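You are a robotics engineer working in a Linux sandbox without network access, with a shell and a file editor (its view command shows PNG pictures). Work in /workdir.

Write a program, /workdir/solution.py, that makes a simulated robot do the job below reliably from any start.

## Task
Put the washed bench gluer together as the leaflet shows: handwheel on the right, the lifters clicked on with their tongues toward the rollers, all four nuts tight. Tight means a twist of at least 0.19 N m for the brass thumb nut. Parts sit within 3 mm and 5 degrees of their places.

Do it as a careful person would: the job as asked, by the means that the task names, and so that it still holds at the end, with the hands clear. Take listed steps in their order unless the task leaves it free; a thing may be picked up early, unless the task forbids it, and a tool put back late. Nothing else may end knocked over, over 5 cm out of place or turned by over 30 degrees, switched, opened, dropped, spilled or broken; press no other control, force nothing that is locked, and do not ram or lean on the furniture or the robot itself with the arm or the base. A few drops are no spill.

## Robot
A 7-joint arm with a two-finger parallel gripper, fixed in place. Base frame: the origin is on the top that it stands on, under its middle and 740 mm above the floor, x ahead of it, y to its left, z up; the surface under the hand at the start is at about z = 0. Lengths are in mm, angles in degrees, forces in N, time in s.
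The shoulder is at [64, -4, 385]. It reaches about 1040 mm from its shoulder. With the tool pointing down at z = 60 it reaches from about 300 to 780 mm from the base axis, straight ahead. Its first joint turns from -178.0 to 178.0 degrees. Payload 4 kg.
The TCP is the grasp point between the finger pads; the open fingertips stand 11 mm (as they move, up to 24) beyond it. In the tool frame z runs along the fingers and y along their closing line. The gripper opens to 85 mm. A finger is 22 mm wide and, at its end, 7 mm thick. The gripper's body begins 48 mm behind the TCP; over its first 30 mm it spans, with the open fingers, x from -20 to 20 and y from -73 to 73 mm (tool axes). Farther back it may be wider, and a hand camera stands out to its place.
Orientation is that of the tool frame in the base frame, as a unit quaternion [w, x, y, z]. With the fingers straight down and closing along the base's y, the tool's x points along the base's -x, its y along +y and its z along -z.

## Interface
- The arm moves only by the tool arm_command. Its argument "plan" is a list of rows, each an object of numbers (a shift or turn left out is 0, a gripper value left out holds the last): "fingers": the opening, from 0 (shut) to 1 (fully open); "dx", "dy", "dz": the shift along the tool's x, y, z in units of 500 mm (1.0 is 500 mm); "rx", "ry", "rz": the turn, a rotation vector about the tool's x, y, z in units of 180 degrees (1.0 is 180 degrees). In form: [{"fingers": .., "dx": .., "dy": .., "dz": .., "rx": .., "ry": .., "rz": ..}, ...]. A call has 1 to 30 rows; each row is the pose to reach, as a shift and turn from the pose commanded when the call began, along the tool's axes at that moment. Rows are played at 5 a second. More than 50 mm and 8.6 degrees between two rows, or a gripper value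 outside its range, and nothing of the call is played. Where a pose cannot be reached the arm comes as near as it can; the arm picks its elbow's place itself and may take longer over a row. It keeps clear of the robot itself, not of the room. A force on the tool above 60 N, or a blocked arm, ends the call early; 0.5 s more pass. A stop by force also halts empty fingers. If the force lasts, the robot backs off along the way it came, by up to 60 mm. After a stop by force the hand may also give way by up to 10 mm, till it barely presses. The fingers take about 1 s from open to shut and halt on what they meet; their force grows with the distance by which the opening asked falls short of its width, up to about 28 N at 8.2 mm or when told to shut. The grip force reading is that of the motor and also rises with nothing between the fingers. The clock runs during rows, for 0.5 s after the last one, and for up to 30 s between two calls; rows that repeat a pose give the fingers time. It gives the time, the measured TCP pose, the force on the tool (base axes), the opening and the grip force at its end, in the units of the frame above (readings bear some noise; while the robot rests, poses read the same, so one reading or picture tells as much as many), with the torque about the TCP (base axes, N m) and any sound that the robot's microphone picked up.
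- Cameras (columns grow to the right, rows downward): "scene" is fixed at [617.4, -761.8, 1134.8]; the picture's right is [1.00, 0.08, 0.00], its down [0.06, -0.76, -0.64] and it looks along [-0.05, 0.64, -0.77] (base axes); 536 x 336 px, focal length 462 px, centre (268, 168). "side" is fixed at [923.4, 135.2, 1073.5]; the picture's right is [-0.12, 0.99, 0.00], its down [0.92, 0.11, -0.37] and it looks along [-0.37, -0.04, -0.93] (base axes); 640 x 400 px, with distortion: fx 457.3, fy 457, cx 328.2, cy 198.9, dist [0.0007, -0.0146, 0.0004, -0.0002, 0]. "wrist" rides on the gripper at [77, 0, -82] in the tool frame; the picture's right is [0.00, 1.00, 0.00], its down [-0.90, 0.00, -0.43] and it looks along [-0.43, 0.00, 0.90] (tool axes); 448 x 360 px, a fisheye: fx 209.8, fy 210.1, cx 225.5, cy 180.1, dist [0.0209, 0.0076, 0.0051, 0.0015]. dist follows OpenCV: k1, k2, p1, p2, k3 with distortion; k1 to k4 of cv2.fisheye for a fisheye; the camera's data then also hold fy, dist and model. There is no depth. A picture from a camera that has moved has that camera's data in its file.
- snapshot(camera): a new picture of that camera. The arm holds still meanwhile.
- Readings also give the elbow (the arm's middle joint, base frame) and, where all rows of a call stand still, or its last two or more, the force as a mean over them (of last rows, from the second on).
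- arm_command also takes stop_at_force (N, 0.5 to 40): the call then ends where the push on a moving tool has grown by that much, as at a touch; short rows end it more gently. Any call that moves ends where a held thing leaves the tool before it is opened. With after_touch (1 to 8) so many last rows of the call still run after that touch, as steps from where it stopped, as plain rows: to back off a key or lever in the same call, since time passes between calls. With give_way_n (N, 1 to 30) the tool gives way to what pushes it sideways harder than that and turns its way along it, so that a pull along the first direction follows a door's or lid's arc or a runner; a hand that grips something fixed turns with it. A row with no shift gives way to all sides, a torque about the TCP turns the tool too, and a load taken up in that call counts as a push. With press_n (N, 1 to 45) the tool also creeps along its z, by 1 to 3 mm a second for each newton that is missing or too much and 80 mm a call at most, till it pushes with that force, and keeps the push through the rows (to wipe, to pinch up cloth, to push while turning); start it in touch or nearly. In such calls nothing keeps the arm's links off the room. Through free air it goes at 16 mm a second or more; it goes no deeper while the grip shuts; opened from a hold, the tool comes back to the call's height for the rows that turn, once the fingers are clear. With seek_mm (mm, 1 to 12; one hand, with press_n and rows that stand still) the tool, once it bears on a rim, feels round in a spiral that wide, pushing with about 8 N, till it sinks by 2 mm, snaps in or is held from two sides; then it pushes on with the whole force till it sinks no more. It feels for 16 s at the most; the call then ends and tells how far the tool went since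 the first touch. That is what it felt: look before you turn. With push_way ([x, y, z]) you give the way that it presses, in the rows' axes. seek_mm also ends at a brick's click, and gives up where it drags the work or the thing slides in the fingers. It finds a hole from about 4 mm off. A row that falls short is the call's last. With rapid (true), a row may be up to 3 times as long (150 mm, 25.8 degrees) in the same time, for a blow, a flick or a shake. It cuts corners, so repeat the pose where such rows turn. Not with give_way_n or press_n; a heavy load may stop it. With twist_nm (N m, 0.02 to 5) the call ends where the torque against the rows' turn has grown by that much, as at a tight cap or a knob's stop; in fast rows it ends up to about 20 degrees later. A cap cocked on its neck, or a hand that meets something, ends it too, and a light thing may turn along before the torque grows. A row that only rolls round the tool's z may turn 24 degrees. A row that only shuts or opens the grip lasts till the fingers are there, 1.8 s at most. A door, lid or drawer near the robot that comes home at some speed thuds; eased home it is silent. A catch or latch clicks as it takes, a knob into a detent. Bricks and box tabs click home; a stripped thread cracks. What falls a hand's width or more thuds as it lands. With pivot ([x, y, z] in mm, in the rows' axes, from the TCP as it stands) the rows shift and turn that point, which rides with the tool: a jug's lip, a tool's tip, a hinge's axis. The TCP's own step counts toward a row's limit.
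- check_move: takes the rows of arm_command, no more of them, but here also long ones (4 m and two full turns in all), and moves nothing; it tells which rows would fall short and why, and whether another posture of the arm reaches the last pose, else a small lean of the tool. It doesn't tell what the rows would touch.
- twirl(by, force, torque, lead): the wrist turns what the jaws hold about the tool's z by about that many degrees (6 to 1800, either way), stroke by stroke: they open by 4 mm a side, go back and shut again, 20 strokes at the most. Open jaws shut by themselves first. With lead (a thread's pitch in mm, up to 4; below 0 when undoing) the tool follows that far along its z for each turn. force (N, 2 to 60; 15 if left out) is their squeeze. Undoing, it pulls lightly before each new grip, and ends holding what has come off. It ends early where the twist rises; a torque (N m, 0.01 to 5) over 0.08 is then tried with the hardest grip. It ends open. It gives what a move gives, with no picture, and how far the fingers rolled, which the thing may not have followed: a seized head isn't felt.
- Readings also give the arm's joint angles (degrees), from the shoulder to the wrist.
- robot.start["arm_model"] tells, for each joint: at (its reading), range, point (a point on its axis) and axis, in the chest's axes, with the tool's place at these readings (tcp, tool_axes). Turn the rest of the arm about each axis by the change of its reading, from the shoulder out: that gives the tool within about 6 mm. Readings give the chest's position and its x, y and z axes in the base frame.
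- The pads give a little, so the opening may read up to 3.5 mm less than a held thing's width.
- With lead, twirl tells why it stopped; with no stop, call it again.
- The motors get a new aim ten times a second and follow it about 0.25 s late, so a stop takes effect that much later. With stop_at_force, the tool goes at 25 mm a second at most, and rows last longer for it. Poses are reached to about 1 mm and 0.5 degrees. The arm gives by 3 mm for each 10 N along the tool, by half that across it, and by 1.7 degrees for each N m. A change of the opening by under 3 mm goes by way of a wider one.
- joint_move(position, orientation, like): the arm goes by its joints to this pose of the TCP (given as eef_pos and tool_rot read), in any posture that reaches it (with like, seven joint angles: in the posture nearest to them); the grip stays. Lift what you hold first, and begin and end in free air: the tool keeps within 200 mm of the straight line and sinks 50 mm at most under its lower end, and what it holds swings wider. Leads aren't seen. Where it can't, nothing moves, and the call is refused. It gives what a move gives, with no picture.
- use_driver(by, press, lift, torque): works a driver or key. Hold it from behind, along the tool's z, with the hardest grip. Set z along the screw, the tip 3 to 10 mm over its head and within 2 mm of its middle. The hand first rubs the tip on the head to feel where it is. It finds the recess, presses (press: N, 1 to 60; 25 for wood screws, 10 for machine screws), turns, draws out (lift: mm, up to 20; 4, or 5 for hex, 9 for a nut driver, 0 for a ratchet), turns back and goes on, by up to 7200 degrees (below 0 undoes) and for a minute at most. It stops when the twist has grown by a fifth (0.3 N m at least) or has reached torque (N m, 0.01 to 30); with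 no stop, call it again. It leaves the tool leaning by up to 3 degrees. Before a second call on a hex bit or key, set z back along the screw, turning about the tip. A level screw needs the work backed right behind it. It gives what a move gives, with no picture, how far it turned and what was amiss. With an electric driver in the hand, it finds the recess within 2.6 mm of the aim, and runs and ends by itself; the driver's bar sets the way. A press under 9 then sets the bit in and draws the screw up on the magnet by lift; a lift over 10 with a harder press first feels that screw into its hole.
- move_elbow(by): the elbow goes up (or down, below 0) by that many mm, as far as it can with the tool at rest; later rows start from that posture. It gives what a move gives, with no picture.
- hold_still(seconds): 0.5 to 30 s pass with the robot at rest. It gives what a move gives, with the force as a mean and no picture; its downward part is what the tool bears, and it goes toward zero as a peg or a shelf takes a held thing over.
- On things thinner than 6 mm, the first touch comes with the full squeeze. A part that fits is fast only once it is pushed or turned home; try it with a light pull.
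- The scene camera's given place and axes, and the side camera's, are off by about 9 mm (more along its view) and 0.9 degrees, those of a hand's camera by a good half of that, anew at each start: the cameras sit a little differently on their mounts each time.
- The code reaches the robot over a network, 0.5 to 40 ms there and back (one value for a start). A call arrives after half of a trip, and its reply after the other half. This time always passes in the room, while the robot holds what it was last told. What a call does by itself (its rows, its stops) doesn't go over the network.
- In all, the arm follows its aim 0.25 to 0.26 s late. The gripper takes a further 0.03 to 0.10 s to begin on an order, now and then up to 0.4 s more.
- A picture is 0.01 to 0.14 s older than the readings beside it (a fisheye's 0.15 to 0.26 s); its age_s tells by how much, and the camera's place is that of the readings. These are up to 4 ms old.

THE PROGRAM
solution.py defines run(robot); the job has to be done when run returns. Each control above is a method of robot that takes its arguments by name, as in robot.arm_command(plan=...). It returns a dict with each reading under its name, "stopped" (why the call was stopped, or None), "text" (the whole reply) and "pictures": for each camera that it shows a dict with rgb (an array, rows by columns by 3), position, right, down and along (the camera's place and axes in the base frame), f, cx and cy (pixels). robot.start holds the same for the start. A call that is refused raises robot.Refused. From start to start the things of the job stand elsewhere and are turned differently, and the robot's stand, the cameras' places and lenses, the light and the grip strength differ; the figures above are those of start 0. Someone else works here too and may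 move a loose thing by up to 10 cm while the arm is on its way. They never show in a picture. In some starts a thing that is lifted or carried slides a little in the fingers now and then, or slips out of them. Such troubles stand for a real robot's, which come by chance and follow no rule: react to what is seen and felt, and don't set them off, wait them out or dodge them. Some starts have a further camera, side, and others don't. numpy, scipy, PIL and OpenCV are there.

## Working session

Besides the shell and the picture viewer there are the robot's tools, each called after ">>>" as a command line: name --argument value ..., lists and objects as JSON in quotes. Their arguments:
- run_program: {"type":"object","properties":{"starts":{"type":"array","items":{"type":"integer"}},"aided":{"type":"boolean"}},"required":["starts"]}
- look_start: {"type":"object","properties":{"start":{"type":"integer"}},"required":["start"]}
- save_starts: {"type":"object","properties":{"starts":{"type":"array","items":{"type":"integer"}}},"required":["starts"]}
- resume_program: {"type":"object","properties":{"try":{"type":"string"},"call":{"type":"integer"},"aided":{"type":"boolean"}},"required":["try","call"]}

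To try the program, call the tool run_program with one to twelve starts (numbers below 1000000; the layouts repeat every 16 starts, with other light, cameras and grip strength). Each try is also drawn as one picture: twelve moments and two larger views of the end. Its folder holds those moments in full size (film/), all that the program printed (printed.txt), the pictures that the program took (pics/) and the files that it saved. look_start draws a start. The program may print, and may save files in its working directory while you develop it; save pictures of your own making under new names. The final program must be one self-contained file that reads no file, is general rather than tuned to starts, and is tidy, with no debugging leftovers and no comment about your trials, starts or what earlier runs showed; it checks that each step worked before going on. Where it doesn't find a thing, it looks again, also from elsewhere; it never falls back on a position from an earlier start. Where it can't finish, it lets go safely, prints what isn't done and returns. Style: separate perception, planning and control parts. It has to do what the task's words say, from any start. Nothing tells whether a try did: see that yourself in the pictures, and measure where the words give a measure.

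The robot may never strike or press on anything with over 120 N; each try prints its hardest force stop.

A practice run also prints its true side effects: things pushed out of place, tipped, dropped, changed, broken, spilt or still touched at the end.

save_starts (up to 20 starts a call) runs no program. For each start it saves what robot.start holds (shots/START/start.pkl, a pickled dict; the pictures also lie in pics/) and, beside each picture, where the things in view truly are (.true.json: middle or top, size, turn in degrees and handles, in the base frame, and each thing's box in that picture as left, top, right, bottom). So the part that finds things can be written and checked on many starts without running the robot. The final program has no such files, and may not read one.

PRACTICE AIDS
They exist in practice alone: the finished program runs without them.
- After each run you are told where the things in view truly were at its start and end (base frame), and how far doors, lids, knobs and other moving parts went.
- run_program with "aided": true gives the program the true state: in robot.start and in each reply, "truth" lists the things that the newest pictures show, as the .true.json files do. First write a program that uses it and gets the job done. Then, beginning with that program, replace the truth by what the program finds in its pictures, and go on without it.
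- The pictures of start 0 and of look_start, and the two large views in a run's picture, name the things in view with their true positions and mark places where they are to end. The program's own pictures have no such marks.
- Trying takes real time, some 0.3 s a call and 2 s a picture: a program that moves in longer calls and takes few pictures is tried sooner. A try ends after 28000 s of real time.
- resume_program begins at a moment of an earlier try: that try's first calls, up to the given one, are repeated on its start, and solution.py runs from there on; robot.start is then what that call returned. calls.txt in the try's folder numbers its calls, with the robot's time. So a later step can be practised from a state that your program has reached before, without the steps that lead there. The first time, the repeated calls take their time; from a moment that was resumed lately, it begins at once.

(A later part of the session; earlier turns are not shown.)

View /workdir/v/a.png

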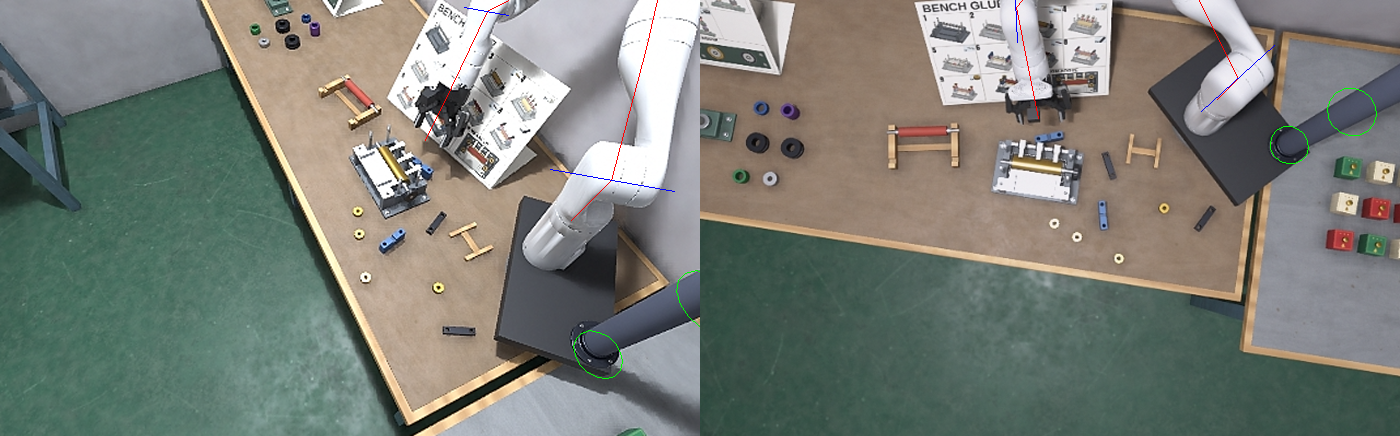

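```bash
cd /workdir; ls; wc -l src/*.py dev/*.py; cat build.sh; cat src/a_head.py src/b_shape.py src/c_parts.py
```

```text
build.sh
dev
pics
runs
shots
solution.py
src
start0
v
    84 src/a_head.py
   132 src/b_shape.py
   211 src/c_parts.py
   231 src/d_percep.py
   234 src/e_find.py
    53 src/f_scene.py
   171 src/g_plan.py
   208 src/h_grasp.py
   134 src/i_control.py
   106 src/j_eyes.py
   276 src/k_job.py
    60 dev/base.py
    15 dev/c1.py
    66 dev/core.py
    76 dev/core0.py
    16 dev/e1.py
    30 dev/e2.py
    36 dev/e3.py
    25 dev/e4.py
    42 dev/e5.py
    64 dev/e6.py
     5 dev/e7.py
    16 dev/e8.py
     4 dev/ed.py
    17 dev/f1.py
    12 dev/f2.py
    19 dev/f3.py
    11 dev/f4.py
    41 dev/f5.py
     6 dev/f6.py
    29 dev/f7.py
    12 dev/f8.py
     5 dev/m.py
    76 dev/rec.py
    11 dev/t1.py
    16 dev/t10.py
    20 dev/t11.py
     9 dev/t2.py
     6 dev/t3.py
    20 dev/t4.py
     9 dev/t5.py
    22 dev/t6.py
    15 dev/t7.py
    36 dev/t8.py
     8 dev/t9.py
    34 dev/vw.py
  2729 total
#!/bin/bash
# build.sh [dev files...]
cd /workdir; cat src/*.py "$@" > solution.py; python -c "import ast;ast.parse(open('solution.py').read())" && wc -l solution.py
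"""Puts the bench gluer together: trough, glue roller, lifters, feed table, blocks, feed roller, straps, nuts.

Lengths are in mm.  A pose is a 4 x 4 matrix.  The file has four parts: models, perception, planning, control.
"""
import contextlib
import functools
import itertools
import re

import cv2
import numpy as np
from scipy.optimize import least_squares
from scipy.spatial import cKDTree
from scipy.spatial.transform import Rotation

X, Y, Z = np.eye(3)


def unit(v):
    v = np.asarray(v, float)
    return v / (np.linalg.norm(v, axis=-1, keepdims=True) + 1e-12)


def turn(rotvec):
    return cv2.Rodrigues(np.asarray(rotvec, float))[0]


def turn_about(axis, degrees):
    return turn(np.asarray(axis, float) * np.radians(degrees))


def rotvec_of(R):
    return Rotation.from_matrix(R).as_rotvec()


def pose(p=(0, 0, 0), R=None):
    T = np.eye(4)
    T[:3, 3] = p
    if R is not None:
        T[:3, :3] = R
    return T


def flat_pose(x, y, z=0.0, yaw=0.0):
    return pose((x, y, z), turn_about(Z, yaw))


def inverse(T):
    return pose(-T[:3, :3].T @ T[:3, 3], T[:3, :3].T)


def apply(T, P):
    return np.asarray(P, float) @ T[:3, :3].T + T[:3, 3]


def shifted(T, d):
    return pose(T[:3, 3] + d, T[:3, :3])


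def yaw_of(T):
    return np.degrees(np.arctan2(T[1, 0], T[0, 0]))


def angle_between(A, B):
    return np.degrees(np.linalg.norm(rotvec_of(A[:3, :3].T @ B[:3, :3])))


def distance(A, B):
    return np.linalg.norm(A[:3, 3] - B[:3, 3])


def degrees_apart(u, v):
    return np.degrees(np.arccos(np.clip(u @ v, -1, 1)))


def between(A, B, t):
    """The pose a share t of the way from A to B."""
    R = A[:3, :3] @ turn(t * rotvec_of(A[:3, :3].T @ B[:3, :3]))
    return pose((1 - t) * A[:3, 3] + t * B[:3, 3], R)


def ramp(x, low, high):
    return np.clip((x - low) / (high - low), 0, 1)


# ====================================================================== models

class Box:
    """A convex solid with eight corners, indexed by their side in x, y and z."""

    def __init__(self, xs, ys, zs, paint="grey", corners=None):
        self.paint = paint
        c = np.array(list(itertools.product(sorted(xs), sorted(ys), sorted(zs))), float)
        self.corners = c if corners is None else corners(c)
        grid = self.corners.reshape(2, 2, 2, 3)
        self.faces = [np.moveaxis(grid, a, 0)[s] for a in range(3) for s in (0, 1)]
        middle = self.corners.mean(0)
        normals = unit([np.cross(f[1, 1] - f[0, 0], f[1, 0] - f[0, 1]) for f in self.faces])
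        centres = np.array([f.mean((0, 1)) for f in self.faces])
        self.normals = normals * np.sign(((centres - middle) * normals).sum(1))[:, None]
        self.offsets = (centres * self.normals).sum(1)
        self.wire = np.vstack([self.corners] + [P for P, _ in self.edges(25.0)])

    def edges(self, step):
        grid = self.corners.reshape(2, 2, 2, 3)
        for axis in range(3):
            first, last = np.moveaxis(grid, axis, 0).reshape(2, 4, 3)
            for a, b in zip(first, last):
                n = int(np.linalg.norm(b - a) / step + 0.37)
                if n:
                    yield a + (np.arange(n)[:, None] + 0.5) / n * (b - a), np.tile(unit(b - a), (n, 1))

    def skin(self, step):
        for f, normal in zip(self.faces, self.normals):
            n, m = (max(1, int(np.linalg.norm(e - f[0, 0]) / step + 0.6)) for e in (f[1, 0], f[0, 1]))
            u, v = (g.reshape(-1, 1) for g in np.meshgrid((np.arange(n) + 0.5) / n, (np.arange(m) + 0.5) / m))
            P = (1 - u) * ((1 - v) * f[0, 0] + v * f[0, 1]) + u * ((1 - v) * f[1, 0] + v * f[1, 1])
            yield P, np.tile(normal, (len(P), 1))


class Rod:
    """A cylinder along one of the model's axes."""

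    def __init__(self, axis, through, span, radius, paint="steel"):
        self.paint, self.radius = paint, radius
        self.axis, self.u, self.v = np.roll(np.eye(3), -axis, 0)
        base = np.insert(np.array(through, float), axis, 0.0)
        self.ends = np.array([base + s * self.axis for s in sorted(span)])
        ring = self.ring(12)
        self.normals = np.vstack([ring, -self.axis, self.axis])
        self.offsets = np.r_[ring @ base + 0.966 * radius, -min(span), max(span)]
        self.corners = self.wire = np.vstack([e + radius * ring for e in self.ends])

    def ring(self, n):
        a = np.arange(n)[:, None] * 2 * np.pi / n
        return np.cos(a) * self.u + np.sin(a) * self.v

    def stations(self, step):
        n = max(1, int(np.linalg.norm(self.ends[1] - self.ends[0]) / step + 0.37))
        return self.ends[0] + (np.arange(n)[:, None] + 0.5) / n * (self.ends[1] - self.ends[0])

    def edges(self, step):
        ring = self.ring(max(12, int(2 * np.pi * self.radius / step + 0.37)))
        for end in self.ends:
            yield end + self.radius * ring, np.cross(self.axis, ring)

    def outline(self, eye, step):
        """The two lines along which the mantle is seen edge-on from eye."""
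        off = eye - self.ends[0]
        off = off - (off @ self.axis) * self.axis
        c = min(self.radius / (np.linalg.norm(off) + 1e-9), 0.99)
        toward = unit(off)
        P = self.stations(step)
        for side in (1, -1):
            n = c * toward + side * np.sqrt(1 - c * c) * np.cross(self.axis, toward)
            yield P + self.radius * n, np.tile(self.axis, (len(P), 1))

    def skin(self, step):
        ring = self.ring(max(8, int(2 * np.pi * self.radius / step)))
        for p in self.stations(step):
            yield p + self.radius * ring, ring
        for end, sign in zip(self.ends, (-1, 1)):
            yield end + 0.7 * self.radius * ring, np.tile(sign * self.axis, (len(ring), 1))


class Shape:
    """A rigid thing: convex solids, and upright bores as (x, y, z of both mouths, radius)."""

    def __init__(self, solids, bores=(), step=3.0):
        self.solids, self.step = solids, step
        width = max(len(s.offsets) for s in solids)
        pick = [np.minimum(np.arange(width), len(s.offsets) - 1) for s in solids]
        self.normals = np.array([s.normals[i] for s, i in zip(solids, pick)])
        self.offsets = np.array([s.offsets[i] for s, i in zip(solids, pick)])
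        self.corners = np.vstack([s.corners for s in solids])
        self.low, self.high = self.corners.min(0), self.corners.max(0)
        self.radius = np.linalg.norm(self.corners, axis=1).max()
        P, T = (np.vstack(a) for a in zip(*[e for s in solids for e in s.edges(step)]))
        keep = self.on_crease(P, T)
        mouths = [e for x, y, zs, r in bores for e in Rod(2, (x, y), zs, r).edges(step)]
        self.points = np.vstack([P[keep]] + [e[0] for e in mouths])
        self.tangents = np.vstack([T[keep]] + [e[1] for e in mouths])
        skins = [(P, N, [s.paint] * len(P)) for s in solids for P, N in s.skin(1.5 * step)]
        P, N, paint = (np.concatenate(a) for a in zip(*skins))
        keep = self.clearance(P + 0.3 * N) > 0.1
        for x, y, _, r in bores:
            keep &= np.hypot(P[:, 0] - x, P[:, 1] - y) > r + 1.0
        self.skin, self.skin_normals, self.paint = P[keep], N[keep], paint[keep]
        self.hull = np.vstack([self.skin, self.points, self.corners])

    def clearance(self, P):
        """A lower bound of each point's distance from the shape; below 0 inside it."""
        d = (P @ self.normals.reshape(-1, 3).T).reshape(len(P), *self.offsets.shape) - self.offsets
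        return d.max(2).min(1)

    def on_crease(self, P, T):
        """Tells true edges from seams where solids meet flush or lie inside each other."""
        u = unit(np.cross(T, np.eye(3)[np.abs(T).argmin(1)]))
        v = np.cross(T, u)
        angles = (np.arange(8) + 0.5) * np.pi / 4
        inside = sum(self.clearance(P + 0.25 * (np.cos(a) * u + np.sin(a) * v)) < 0 for a in angles)
        return (inside != 4) & (inside < 8)

    def edges(self, eye):
        lines = [e for s in self.solids if isinstance(s, Rod) for e in s.outline(eye, self.step)]
        return np.vstack([self.points] + [e[0] for e in lines]), np.vstack([self.tangents] + [e[1] for e in lines])

    def hides(self, eye, P, grow=-0.15):
        """Which points lie behind or in the shape, seen from eye."""
        gap = self.offsets + grow - self.normals @ eye
        rate = ((P - eye) @ self.normals.reshape(-1, 3).T).reshape(len(P), *gap.shape)
        t = gap / np.where(np.abs(rate) < 1e-9, 1e-9, rate)
        enter = np.where(rate <= -1e-9, t, 0.0).max(2)
        leave = np.where(rate > -1e-9, t, 1.0).min(2)
        return (np.maximum(enter, 0.0) < np.minimum(leave, 1.0)).any(1)


def frame_shape():
    """Origin on the bench under the rollers' axis; x to the right, y to the back."""
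    solids = [Box((-107, 107), (-73.2, 57.3), (0, 10.4)), Box((-75, 75), (41, 49), (42.5, 57.8))]
    for k in (1, -1):
        wall = (70 * k, 85.8 * k)
        solids += [Box(wall, (-40.2, 53.8), (10.4, 43)), Box(wall, (-40.2, -5.5), (43, 52)),
                   Box(wall, (5.5, 53.8), (43, 52)), Box(wall, (-71.8, -40.2), (10.4, 63)),
                   Rod(2, (78 * k, -56), (63, 72), 2.9), Box((-60, 60), (29.3 * k, 32.2 * k), (10.4, 16.5))]
        solids += [Rod(2, (78 * k, y), (52, 115), 3.8) for y in (-26, 26)]
        solids += [Box((x + 7.9 * k, x + 11.4 * k), (38.3, 51.5), (43, 62)) for x in (-42, 0, 42)]
    return Shape(solids, step=3.5)


def leaflet_shape():
    def sheet(foot):
        return Box((-215, 215), (0, 1), (0, 265), "paper",
                   lambda c: c + np.where(c[:, 2:] > 0, 55, foot) * Y)
    return Shape([sheet(-96), sheet(96)], step=9.0)


def trough_shape():
    walls = [Box((-68.4, 68.4), (28 * k, 26 * k), (2, 28)) for k in (1, -1)]
    ends = [Box((68.4 * k, 66.4 * k), (-26, 26), (2, 28)) for k in (1, -1)]
    shape = Shape([Box((-68.4, 68.4), (-28, 28), (0, 2))] + walls + ends)
    straight = (np.abs(shape.points[:, :2]) < (62, 22)).any(1)
    shape.points, shape.tangents = shape.points[straight], shape.tangents[straight]
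    return shape


def roller_shape(radius, collar, shaft, paint, wheel=()):
    return Shape([Rod(0, (0, 0), (-59.6, 59.6), radius, paint), Rod(0, (0, 0), (-68.4, 68.4), collar),
                  Rod(0, (0, 0), (-89.5, 89.5), shaft), *wheel])


def lifter_shape():
    def taper(c):
        c[:, 2] = np.where(c[:, 1] < -20, np.where(c[:, 2] > 18, 18.8, 18.0), c[:, 2])
        return c
    legs = [Box((-7, 7), (4 * k, 10 * k), (0, 10.5), "white") for k in (1, -1)]
    return Shape([Box((-7, 7), (-10, 10), (10.5, 24), "white"), *legs,
                  Box((-5, 5), (-31, -10), (14, 21.3), "white", taper)], step=1.5)


def table_shape():
    fences = [Box((44.7 * k, 51.2 * k), (-16, 25.5), (5.3, 18.8)) for k in (1, -1)]
    plate = [Box((-86.8, 86.8), (-16, 14.8), (0, 5.3)), Box((-61.8, 61.8), (14.8, 38.8), (0, 5.3))]
    return Shape(plate + fences, [(x, 0, (0, 5.3), 3.4) for x in (-78, 78)])


def block_shape():
    halves = [Box((-7.9, 7.9), (4.2 * k, 34.8 * k), (25, 34), "blue") for k in (1, -1)]
    return Shape([Box((-7.9, 7.9), (-34.8, 34.8), (0, 25), "blue"), *halves],
                 [(0, y, (0, 34), 4.5) for y in (-26, 26)], 2.0)


def strap_shape():
    return Shape([Box((-7.9, 7.9), (-34.9, 34.9), (0, 11.9), "black")],
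                 [(0, y, (0, 11.9), 4.5) for y in (-26, 26)], 2.0)


def nut_shape():
    return Shape([Rod(2, (0, 0), (0, 12), 12.1, "brass")], [(0, 0, (0, 12), 4.3)], 2.0)


def rest_shape(inner, outer, half, height, bar, bar_height):
    cheeks = [Box((inner * k, outer * k), (-half, half), (0, height), "wood") for k in (1, -1)]
    return Shape(cheeks + [Box((-inner, inner), (-bar, bar), (0, bar_height), "wood")])


def fingertip(opening):
    """How far the fingertips stand beyond the TCP; they swing forward as they shut."""
    return np.sqrt(57.5 ** 2 - (opening / 2 - 5.5) ** 2) - 33.0


def hand_solids(opening):
    """The gripper and its camera in the tool frame."""
    tip, half = fingertip(opening), opening / 2
    solids = []
    for k in (1, -1):
        def link(thickness, near, far):
            def lean(c):
                back = c[:, 2] < tip - 60
                c[back, 1] = k * np.where(np.abs(c[back, 1]) > half + 10, far, 5)
                return c
            return Box((-thickness, thickness), (k * half, k * near), (-72, tip - 44), corners=lean)
        solids += [Box((-11, 11), (k * half, k * (half + 7.5)), (tip - 38, tip)),
                   Box((-7.5, 7.5), (k * (half + 7.5), k * (half + 14.5)), (tip - 44, tip - 6)),
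                   Box((-15, 15), (k * half, k * (half + 17)), (tip - 46, tip - 38)),
                   link(19.5, half + 22, 34), link(14, half + 34, 66 + 0.07 * opening),
                   Box((-19.5, 19.5), (0, k * (66 + 0.09 * opening)), (-100, -72))]
    return solids + [Box((-32, 32), (-30, 30), (-85, -50)), Box((-58, 40), (-44, 44), (-135, -80)),
                     Box((40, 103), (-17, 17), (-135, -84)), Box((-48, 48), (-48, 48), (-300, -135))]


@functools.lru_cache(maxsize=None)
def _hand_shape(opening):
    return Shape(hand_solids(opening), step=8.0)


def hand_shape(opening):
    return _hand_shape(int(round(opening)))


class Grip:
    """Two opposite faces to hold: the closing axis, the box between the faces, and how deep the pads must reach."""

    def __init__(self, axis, low, high, cost=0.0, shifts=(0,), least=6.0):
        self.axis, self.cost, self.shifts, self.least = np.eye(3)[axis], cost, shifts, least
        self.centre, self.half = np.add(low, high) / 2, np.subtract(high, low) / 2
        self.width = 2 * self.half[axis]


class Kind:
    """A sort of thing: its shape and paint, the turns that leave it the same, how it may lie and be held."""

    def __init__(self, name, shape, paint, count=1, twins=(), spin=None, heights=(0.0,), falls=(), grips=()):
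        self.name, self.shape, self.paint, self.count = name, shape, paint, count
        self.spin, self.heights, self.grips = spin, heights, grips
        self.middle = (shape.low + shape.high) / 2 if spin is None else (shape.low + shape.high) / 2 * Z
        self.twins = [np.eye(4)] + [self.turned(axis, 180) for axis in twins]
        self.turns_alike = spin is Z or any(axis is Z for axis in twins)
        self.lies = [pose((*-self.middle[:2], heights[0]))] + [self.lying(self.turned(*fall)) for fall in falls]

    def turned(self, axis, degrees):
        return pose(self.middle, turn_about(axis, degrees)) @ pose(-self.middle)

    def lying(self, T):
        """T, shifted so that the thing rests on the bench with its middle over the origin."""
        return shifted(T, (*-self.middle[:2], -apply(T, self.shape.corners)[:, 2].min()))


FRAME = Kind("frame", frame_shape(), "grey")
LEAFLET = Kind("leaflet", leaflet_shape(), "paper")
ROLLER_REST = Kind("roller rest", rest_shape(70, 86, 54, 28, 7, 10), "wood", twins=[Z])
TABLE_REST = Kind("feed table rest", rest_shape(30, 40, 38, 12, 7, 8), "wood", twins=[Z])
TROUGH = Kind("glue trough", trough_shape(), "grey", twins=[Z], falls=[(X, 90), (X, 180)],
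              grips=[Grip(1, (-60, y - 1, 2.5), (60, y + 1, 28), 0, (0, -20, 20), 14) for y in (-27, 27)]
              + [Grip(0, (x - 1, -24, 2.5), (x + 1, 24, 28), 6, least=16) for x in (-67.4, 67.4)]
              + [Grip(1, (-60, -28, 0), (60, 28, 28), 1, (0, -20, 20), 10)])
GLUE_ROLLER = Kind("glue roller", roller_shape(20, 8, 4.9, "brass", [Rod(0, (0, 0), (89, 101), 20.2, "black")]),
                   "brass", spin=X, heights=(25.0, 20.0),
                   grips=[Grip(1, (-55, -20, -12.5), (59, 20, 12.5), 0, (0, -12, 12), 18)])
LIFTER = Kind("sheet lifter", lifter_shape(), "white", 3, falls=[(Y, 90), (Y, -90), (Y, 180), (X, -90)],
              grips=[Grip(0, (-7, -10, 0), (7, 10, 24), 0, (0, -3, 3, -6, 6)), Grip(1, (-5, -31, 8), (5, 10, 24), 8, least=9),
                     Grip(2, (-7, -10, 0), (7, 10, 24), 2)])
TABLE = Kind("feed table", table_shape(), "grey", heights=(12.0, 0.0), falls=[(Y, 180)],
             grips=[Grip(1, (-28, -16, -8), (28, 38.8, 5.3), least=4)]
             + [Grip(0, (x - 3.25, -16, 4.3), (x + 3.25, 25.5, 18.8), 1, (0, -8, 8), 9) for x in (-47.95, 47.95)])
BLOCK = Kind("bearing block", block_shape(), "blue", 2, twins=[Z], falls=[(Y, 90), (Y, 180), (X, 90)],
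             grips=[Grip(0, (-7.9, -35, 0), (7.9, 35, 34), 0, (0, -18, 18), 11), Grip(1, (-8, -34.8, 0), (8, 34.8, 34), 3),
                    Grip(2, (-8, -35, 0), (8, 35, 34), 3)])
FEED_ROLLER = Kind("feed roller", roller_shape(12, 7, 4, "red"), "red", twins=[Z], spin=X, heights=(24.0, 12.0),
                   grips=[Grip(1, (-59, -12, -12), (59, 12, 12), 0, (0, -15, 15), 16)])
STRAP = Kind("top strap", strap_shape(), "black", 2, twins=[Z, X, Y], falls=[(Y, 90)],
             grips=[Grip(0, (-7.9, -35, 0), (7.9, 35, 11.9), 0, (0, -18, 18)), Grip(1, (-8, -34.9, 0), (8, 34.9, 11.9), 3),
                    Grip(2, (-7.9, -35, 0), (7.9, 35, 11.9), 3)])
NUT = Kind("thumb nut", nut_shape(), "brass", 4, twins=[X], spin=Z, falls=[(X, 90)],
           grips=[Grip(1, (-12, -12.1, 0), (12, 12.1, 12)), Grip(2, (-12, -12, 0), (12, 12, 12), 3, least=10)])
PARTS = (TROUGH, GLUE_ROLLER, LIFTER, TABLE, BLOCK, FEED_ROLLER, STRAP, NUT)
STAND = Kind("robot stand", Shape([Box((-128, 128), (-128, 228), (0, 102)),
                                   Rod(2, (-70, 175), (102, 900), 45), Rod(2, (60, 0), (102, 440), 55)], step=9.0), "")


class Seat:
    """A part's place on the frame.

    entry: how far above it the part first meets its guides; stop: how far above it the part comes to rest
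    without being turned; lean: how far the tool may lean.
    """

    def __init__(self, kind, place, entry, lean=0, stop=0.0):
        self.kind, self.place, self.entry, self.lean, self.stop = kind, pose(place), entry, lean, stop


SEATS = ([Seat(TROUGH, (0, 0, 10.4), 42, 25), Seat(GLUE_ROLLER, (0, 0, 48), 9, 35)]
         + [Seat(LIFTER, (x, 45, 48), 14) for x in (0, -42, 42)] + [Seat(TABLE, (0, -56, 63), 9, 20)]
         + [Seat(BLOCK, (x, 0, 52), 63) for x in (-78, 78)] + [Seat(FEED_ROLLER, (0, 0, 81), 9, 35)]
         + [Seat(STRAP, (x, 0, 86), 29) for x in (-78, 78)]
         + [Seat(NUT, (x, y, 98), 17, stop=8.0) for x, y in ((-78, 26), (78, -26), (78, 26), (-78, -26))])
THREAD_PITCH, TIGHT_TWIST = 1.25, 0.19


class Thing:
    """One thing of a kind at a pose in the base frame, with how well a view bears it out."""

    def __init__(self, kind, T, score=1.0, view=None):
        self.kind, self.T, self.score, self.view = kind, T, score, view
        self.shape = kind.shape

    @property
    def middle(self):
        return apply(self.T, self.kind.middle)


def gap(shape, T, thing, horizon):
    """The least distance between a shape at T and a thing, up to horizon."""
    into = inverse(thing.T) @ T
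    if np.linalg.norm(into[:3, 3]) > shape.radius + thing.shape.radius + horizon:
        return horizon
    low, high = thing.shape.low - horizon, thing.shape.high + horizon
    corners = apply(into, shape.corners)
    if (corners.min(0) > high).any() or (corners.max(0) < low).any():
        return horizon
    P = apply(into, shape.hull)
    P = P[((P > low) & (P < high)).all(1)]
    if not len(P):
        return horizon
    Q = apply(inverse(into), thing.shape.hull)
    Q = Q[((Q > shape.low - horizon) & (Q < shape.high + horizon)).all(1)]
    return min(thing.shape.clearance(P).min(), shape.clearance(Q).min(initial=horizon))
```

```bash
cd /workdir; cat src/g_plan.py src/h_grasp.py
```

```text
# ==================================================================== planning

class Trouble(Exception):
    """A step did not go as it should."""


class Reach:
    """What the arm reaches with its elbow up.

    A tool pose has six coordinates here, in which straight lines keep the joints in range: the wrist's bearing
    and radius about the first joint, the TCP's height, the tool's lean (two) and its roll.
    """

    DOWN = np.diag([1.0, -1.0, -1.0])
    NEAREST, FARTHEST, MOST_ROLL, MOST_BEND = 258.0, 722.0, np.radians(163), 108.0

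    def __init__(self, start):
        model = start["arm_model"]
        points = np.array(model["point"] + [model["tcp"]]) + start["chest position"]
        self.shoulder = np.r_[points[0, :2], points[1, 2]]
        self.upper, self.fore, self.hand = np.linalg.norm(np.diff(points[1::2], axis=0), axis=1)
        self.points, self.axes, self.angles = points, np.array(model["axis"]), np.radians(model["at"])

    def wrist(self, T):
        return T[:3, 3] - self.hand * T[:3, 2]

    def coordinates(self, T):
        off = self.wrist(T) - self.shoulder
        bearing = np.arctan2(off[1], off[0])
        R = turn(-bearing * Z) @ T[:3, :3]
        lean = unit([R[1, 2], -R[0, 2], 0]) * np.arccos(np.clip(-R[2, 2], -1, 1))
        x = turn(-lean) @ R[:, 0]
        return np.array([bearing, np.hypot(off[0], off[1]), T[2, 3], lean[0], lean[1], np.arctan2(x[1], x[0])])

    def pose_at(self, coordinates):
        """The pose with these coordinates, drawn in or pushed out to where the wrist can be."""
        bearing, radius, height, lean_x, lean_y, roll = coordinates
        R = turn(bearing * Z) @ turn((lean_x, lean_y, 0)) @ turn(roll * Z) @ self.DOWN
        rise = height - self.hand * R[2, 2] - self.shoulder[2]
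        radius = np.clip(radius, *np.sqrt(np.maximum(np.square([self.NEAREST - 4, self.FARTHEST + 3]) - rise ** 2, 0)))
        return pose(self.shoulder + (radius * np.cos(bearing), radius * np.sin(bearing), rise) + self.hand * R[:, 2], R)

    def elbow(self, T):
        off = self.wrist(T) - self.shoulder
        span = np.linalg.norm(off)
        along = (self.upper ** 2 - self.fore ** 2 + span ** 2) / (2 * span)
        up = unit(Z - off * off[2] / span ** 2)
        return self.shoulder + along * off / span + np.sqrt(max(self.upper ** 2 - along ** 2, 0)) * up

    def strain(self, T):
        """A cost that grows toward the arm's limits, and is infinite beyond them."""
        span = np.linalg.norm(self.wrist(T) - self.shoulder)
        if not self.NEAREST <= span <= self.FARTHEST:
            return np.inf
        bearing, _, _, sideways, _, roll = self.coordinates(T)
        bend = degrees_apart(unit(self.wrist(T) - self.elbow(T)), T[:3, 2])
        spare = np.degrees(self.MOST_ROLL - abs(roll) - 0.6 * abs(sideways))
        if spare < 0 or bend > self.MOST_BEND or abs(bearing) > 2.6:
            return np.inf
        return 3 * ramp(spare, 35, 0) + 2 * ramp(span, self.FARTHEST - 25, self.FARTHEST) + 2 * ramp(span, 290, 258)

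    def joints(self, T):
        """Roughly the joint angles at T."""
        bearing, *_, roll = np.degrees(self.coordinates(T))
        upper, fore = unit(self.elbow(T) - self.shoulder), unit(self.wrist(T) - self.elbow(T))
        slopes = [np.degrees(np.arctan2(d @ turn_about(Z, bearing)[:, 0], d[2])) for d in (upper, fore, T[:3, 2])]
        bends = (np.diff(slopes) + 180) % 360 - 180
        return [float(a) for a in (bearing, slopes[0], 0, bends[0], 0, bends[1], roll)]

    def links(self, T, elbow=None):
        """Points along the upper arm and the forearm."""
        elbow = self.elbow(T) if elbow is None else elbow
        return np.vstack([np.linspace(self.shoulder, elbow, 8)[3:], np.linspace(elbow, self.wrist(T), 8)])

    def chain(self, angles):
        """A point on each joint's axis followed by the TCP, and the axes, at these joint angles."""
        points, axes = self.points.copy(), self.axes.copy()
        for i, angle in enumerate(angles - self.angles):
            R = turn(axes[i] * angle)
            points[i:], axes[i:] = points[i] + (points[i:] - points[i]) @ R.T, axes[i:] @ R.T
        return points, axes

    def drifting_elbows(self, joints, path):
        """Where the elbow will be along a path: the arm takes the least joint motion, so a roll swings it aside."""
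        angles = np.radians(joints)
        points, axes = self.chain(angles)
        for A, B in zip(path, path[1:]):
            jacobian = np.c_[np.cross(axes, points[-1] - points[:-1]), axes].T
            angles = angles + np.linalg.pinv(jacobian) @ np.r_[B[:3, 3] - A[:3, 3], rotvec_of(B[:3, :3] @ A[:3, :3].T)]
            points, axes = self.chain(angles)
            yield points[3]


class Space:
    """The free room among some things on the bench, for the hand and what it carries."""

    LINK_RADIUS, WALL_BEHIND_FRAME = 58.0, 475.0

    def __init__(self, reach, things, level):
        self.reach, self.things, self.level = reach, things, level
        self.tall = [t for t in things if t.kind in (LEAFLET, STAND)]

    def wall_room(self, P):
        return min([np.inf] + [self.WALL_BEHIND_FRAME - apply(inverse(t.T), P)[:, 1].max() for t in self.things if t.kind is FRAME])

    def room(self, shape, T, horizon):
        corners = apply(T, shape.corners)
        least = min(horizon, corners[:, 2].min() - self.level, self.wall_room(corners))
        return min([least] + [gap(shape, T, thing, horizon) for thing in self.things])

    def link_room(self, T, elbow=None):
        links = self.reach.links(T, elbow)
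        gaps = [t.shape.clearance(apply(inverse(t.T), links)).min() for t in self.tall]
        return min([self.wall_room(links)] + gaps) - self.LINK_RADIUS

    def arm_room(self, T, opening, horizon, load=None):
        """The least gap around the hand, the arm, and a load given as (shape, pose in the tool frame)."""
        least = min(self.room(hand_shape(opening), T, horizon), self.link_room(T))
        return least if load is None else min(least, self.room(load[0], T @ load[1], horizon))

    def stretch(self, joints, path):
        """How many steps of a path can be gone before the drifting elbow must be brought back over the arm."""
        for i, (T, elbow) in enumerate(zip(path[1:], self.reach.drifting_elbows(joints, path))):
            if (np.linalg.norm(elbow - self.reach.elbow(T)) > 170
                    or self.link_room(T, elbow) < min(60.0, self.link_room(T) - 15)):
                return i
        return len(path) - 1

    def leg(self, a, b):
        steps = np.abs(b - a) / (25 / max(a[1], b[1]), 25, 25, 0.08, 0.08, 0.12)
        return [self.reach.pose_at(s) for s in np.linspace(a, b, int(np.linalg.norm(steps)) + 2)[1:]]

    def route(self, A, B, opening, load=None, last_joint=0.0):
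        """Poses that lead from A to B: up, across at the lowest free height, and down.  None if there is no way."""
        a, b = self.reach.coordinates(A), self.reach.coordinates(B)
        a[5] += 2 * np.pi * round((np.radians(last_joint) - a[5]) / (2 * np.pi))
        rooms = [self.arm_room(T, opening, 30.0, load) - 2.0 for T in (A, B)]
        if distance(A, B) < 25 and angle_between(A, B) < 10 and abs(a[5] - b[5]) < 1:
            return [B]
        for margin in (22.0, 10.0, 3.0):
            for height in np.arange(min(a[2], b[2]), max(a[2], b[2], 420) + 30, 30):
                over_a, over_b = (np.r_[s[:2], max(s[2], height), s[3:]] for s in (a, b))
                legs = (self.leg(a, over_a), self.leg(over_a, over_b), self.leg(over_b, b))
                needs = (min(margin, rooms[0]), margin, min(margin, rooms[1]))
                if all(self.arm_room(T, opening, margin, load) >= needs[i] for i in (1, 0, 2) for T in legs[i]):
                    return sum(legs, [])[:-1] + [B]
        return None

    def viewpoints(self, target, span, now, wish=None):
        """Tool poses from which the hand camera looks at target, the handiest first.

        wish: the tool's lean toward the robot and its roll; without one, upright and rolled as it is now.
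        """
        off, firm = target - self.reach.shoulder, 3 if wish else 1
        wish = wish or (0, np.degrees(self.reach.coordinates(now)[5]))
        options = []
        for lean, roll, far in itertools.product((0, -12, 12, -25, 25, -40), range(-150, 151, 25), (1.0, 1.25, 1.6)):
            R = (turn(np.arctan2(off[1], off[0]) * Z) @ turn_about(Y, lean) @ turn_about(Z, roll)
                 @ self.reach.DOWN @ CAMERA_MOUNT[:3, :3])
            T = pose(target - far * span * R[:, 2], R) @ inverse(CAMERA_MOUNT)
            cost = (self.reach.strain(T) + firm * (0.15 * abs(lean - wish[0]) + abs(np.radians(roll - wish[1])))
                    + 25 * (far - 1) + 0.25 * max(degrees_apart(R[:, 2], -Z) - 30, 0))
            if np.isfinite(cost):
                options.append((cost, T))
        for _, T in sorted(options, key=lambda option: option[0]):
            eye = apply(T, CAMERA_MOUNT[:3, 3])
            hidden = any(t.shape.hides(apply(inverse(t.T), eye), apply(inverse(t.T), [target]))[0] for t in self.tall)
            if not hidden and self.arm_room(T, 85, 30.0) >= 27.0:
                yield T


def spun(kind, T, angles):
    """T turned about the thing's own axis of symmetry, counted from where its y axis is level."""
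    if kind.spin is None:
        return [T]
    up = T[2, :3]
    level = np.degrees(np.arctan2(-up[1], up[2]) if kind.spin is X else np.arctan2(up[1], up[0]))
    return [T @ pose(R=turn_about(kind.spin, level + a)) for a in angles]


class Hold:
    """A way to take a thing: the tool's pose in the thing's frame, and the thing's pose in the shut hand."""

    HOVER = 70.0

    def __init__(self, thing, grip, grasp, in_hand, cost):
        self.thing, self.grip, self.grasp, self.in_hand, self.cost = thing, grip, grasp, in_hand, cost
        self.opening = None

    @property
    def tool(self):
        return self.thing.T @ self.grasp

    def backed(self, by):
        return self.tool @ pose(-by * Z)

    @property
    def pads(self):
        return (fingertip(self.grip.width) - 6) * Z

    def shut_at(self, tool):
        """Allows for the tool having shut a little off its aim; across the pads the fingers put that right."""
        off = inverse(tool @ pose(self.pads)) @ self.tool @ pose(self.pads)
        slip = pose(off[:3, 3] * (1, 0, 1), turn(rotvec_of(off[:3, :3]) * Y))
        self.in_hand = pose(self.pads) @ slip @ pose(-self.pads) @ self.in_hand

    @property
    def load(self):
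        return self.thing.shape, self.in_hand


def holds_of(thing, reach, askews=(0,)):
    """The holds that the arm reaches, the best first: square to the thing, over its middle, and deep.

    askews: angles by which the pads may lean against the faces; the thing then tips into line as they shut.
    """
    found = []
    for T, grip, side in itertools.product(spun(thing.kind, thing.T, range(-90, 90, 15)), thing.kind.grips, (1, -1)):
        closing = side * grip.axis
        down = max((s * a for a in np.eye(3) for s in (1, -1) if a @ closing == 0), key=lambda a: -T[2, :3] @ a)
        if -T[2, :3] @ down < (0.6 if thing.kind.spin is X else 0.85) or (thing.kind.spin is X and down[0]):
            continue
        along, half = np.cross(closing, down), np.abs(down) @ grip.half
        deepest = min(2 * half - 2.5, 24.0)
        depths = np.linspace(deepest, grip.least, int(np.clip((deepest - grip.least) / 1.5, 0, 7)) + 1)
        for tilt, askew in itertools.product(range(-50, 51, 10), (0,) if thing.kind.spin is X else askews):
            R = turn_about(closing, tilt) @ np.c_[along, closing, down]
            sin, cos = np.sin(np.radians(tilt)), np.cos(np.radians(tilt))
            tips = grip.centre + np.sign(tilt) * 8 * ramp(abs(tilt), 5, 35) * cos * along - (half + 11 * abs(sin)) * down
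            back, lopsided = pose(-fingertip(grip.width) * Z), turn_about(along, askew) @ R
            tool = T @ pose(tips + deepest * down, lopsided) @ back
            lean = degrees_apart(tool[:3, 2], -Z)
            cost = max(reach.strain(tool), reach.strain(tool @ pose(-Hold.HOVER * Z)), reach.strain(shifted(tool, 45 * Z)))
            cost += grip.cost + 0.1 * lean + 0.05 * abs(tilt) + 0.7 * abs(askew)
            if lean > 56 or not np.isfinite(cost):
                continue
            for shift, depth in itertools.product(grip.shifts, depths):
                if depth - grip.width / 2 * np.sin(np.radians(abs(askew))) >= grip.least - 2:
                    at = tips + shift * along + depth * down
                    found.append(Hold(thing, grip, inverse(thing.T) @ T @ pose(at, lopsided) @ back, inverse(pose(at, R) @ back),
                                      cost + 0.12 * abs(shift) + 4 * (1 - depth / deepest)))
    return sorted(found, key=lambda hold: hold.cost)


class Planner:
    """Chooses how to take a thing so that it can be put on its seat, or put down where that becomes possible."""

    RELEASE_PLAY = 5.0

    def __init__(self, reach, scene):
        self.reach, self.scene = reach, scene

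    def space(self, *without):
        return Space(self.reach, self.scene.things(*without), 0.0)

    def can_take(self, hold, space, margin):
        """Whether the hand gets in, shuts and lifts without touching anything else.  Sets the hold's opening."""
        width, tool = hold.grip.width, hold.tool
        if any(space.arm_room(shifted(tool, rise * Z), width, 4.0) < margin for rise in (0, 20, 45)):
            return False
        for opening in np.minimum(width + np.array([16.0, 12.0, 8.0]), Arm.FULL_OPENING):
            if (gap(hand_shape(opening), tool, hold.thing, 4.0) > 1.5
                    and all(space.arm_room(hold.backed(by), opening, 4.0) >= margin for by in (0, 15, 35, hold.HOVER))):
                hold.opening = opening
                return True
        return False

    def placing(self, hold, goals, lean, rise, space):
        """The best of the goal poses at which the hand can put the thing down from above and let go, with its cost."""
        options = []
        for goal in goals:
            tool = goal @ inverse(hold.in_hand)
            tilt = degrees_apart(tool[:3, 2], -Z)
            if tilt < lean + 2:
                options.append((0.1 * tilt + max(self.reach.strain(tool), self.reach.strain(shifted(tool, rise * Z))),
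                                len(options), goal, tool))
        for cost, _, goal, tool in sorted(o for o in options if np.isfinite(o[0]))[:8]:
            least = 3.5
            for up, play in itertools.product((0, 12, 30, rise), (0, self.RELEASE_PLAY)):
                if least >= 1.2:
                    least = min(least, space.arm_room(shifted(tool, up * Z), hold.grip.width + play, 3.5) + 0.15 * play)
            if least >= 1.2:
                return cost + ramp(least, 3.5, 1.2), goal
        return np.inf, None

    def seat_goals(self, seat):
        goal = self.scene.frame.T @ seat.place
        return [T for twin in seat.kind.twins for T in spun(seat.kind, goal @ twin, range(-180, 180, 15))]

    def to_seat(self, thing, seat):
        """A hold and the goal pose that take a thing straight to its seat, or None."""
        space, goals, holds = self.space(thing), self.seat_goals(seat), holds_of(thing, self.reach)
        placings = {}
        for margin in (3.0, 1.2):
            best, least = None, np.inf
            for hold in itertools.takewhile(lambda h: h.cost < least - 0.3, holds):
                key = (hold.in_hand.round(1) + 0.0).tobytes()
                if key not in placings:
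                    placings[key] = self.placing(hold, goals, seat.lean, seat.entry + 30, space)
                cost, goal = placings[key]
                if hold.cost + cost < least and self.can_take(hold, space, margin):
                    best, least = (hold, goal), hold.cost + cost
            if best:
                return best
        return None

    def bare_spots(self, thing, count):
        """Bare spots of the bench within easy reach, with room around them for the thing and the fingers."""
        need = np.linalg.norm(thing.shape.high - thing.shape.low) / 2
        costs = []
        for spot, room in self.scene.bare:
            if room > 0.6 * need + 15:
                room = min([room] + [t.shape.clearance(apply(inverse(t.T), [spot + 6 * Z]))[0] for t in self.scene.things()])
                radius = np.linalg.norm((spot - self.reach.shoulder)[:2])
                costs.append((10 * ramp(room - need, 45, 0) + abs(radius - 470) / 40 + np.linalg.norm(spot - thing.middle) / 200,
                              len(costs), spot))
        spots = []
        for _, _, spot in sorted(costs):
            if len(spots) < count and all(np.linalg.norm(spot - other) > 60 for other in spots):
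                spots.append(spot)
        return spots

    def resting_goals(self, thing, lie):
        """Poses in which a thing lies free on the bench."""
        kind, others = thing.kind, self.scene.things(thing)
        poses = [flat_pose(*spot[:2], 0, yaw) @ kind.lying(lie) for spot in self.bare_spots(thing, 3) for yaw in range(0, 360, 30)]
        return [U for T in poses if all(gap(kind.shape, T, t, 20.0) > 15 for t in others)
                for twin in kind.twins for U in spun(kind, T @ twin, range(-180, 180, 45 if kind.spin is Z else 15))]

    def to_bench(self, thing, holds=None):
        """A hold and a goal pose that put a thing down on bare bench, as near upright as can be, or None."""
        space = self.space(thing)
        if holds is None:
            holds = holds_of(thing, self.reach, (0, -8, 8, -15, 15))
            holds = list(itertools.islice((h for h in holds if self.can_take(h, space, 1.5)), 60))
        for lie in sorted(thing.kind.lies, key=lambda T: -round(T[2, 2], 2)):
            goals = self.resting_goals(thing, lie)
            for hold in holds:
                goal = self.placing(hold, goals, 55, 45, space)[1]
                if goal is not None:
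                    return hold, goal
        return None

    def way_out(self, hold):
        """Shifts that lift a thing clear: straight up, or first out from under what overhangs it."""
        thing, space = hold.thing, self.space(hold.thing)
        near = [(t, min(gap(thing.shape, thing.T, t, 4.0), 3.0)) for t in space.things if gap(thing.shape, thing.T, t, 90.0) < 90]

        def spare(way):
            corners = [np.zeros(3), *way, way[-1] + 45 * Z]
            steps = np.vstack([np.linspace(a, b, int(np.linalg.norm(b - a) / 6) + 2)[1:] for a, b in zip(corners, corners[1:])])
            least = 0.0
            for d in steps:
                gained = 0.3 * max(np.abs(d).sum() - 6, 0)
                least = min([least, space.arm_room(shifted(hold.tool, d), hold.grip.width, 2.0) - 1.0]
                            + [gap(thing.shape, shifted(thing.T, d), t, 4.0) - min(at_rest + gained, 3.0) for t, at_rest in near])
                if least < -6:
                    break
            return least

        aside = [far * turn_about(Z, bearing)[:, 0] for far in (12, 25, 50) for bearing in range(0, 360, 30)]
        best, most = None, -np.inf
        for way in [[45 * Z]] + [[4 * Z, 4 * Z + d, 45 * Z + d] for d in aside]:
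            left = spare(way)
            if left > most + 0.5:
                best, most = way, left
            if most > -1.0:
                break
        return best

    def in_the_way(self, thing):
        """A loose part that lies on top of the thing, or None."""
        for other in self.scene.loose:
            if other is not thing and other.kind in PARTS and other.middle[2] > thing.middle[2]:
                if min(gap(thing.shape, shifted(thing.T, rise * Z), other, 1.0) for rise in (4, 8, 14, 22)) < -1.5:
                    return other
        return None
```

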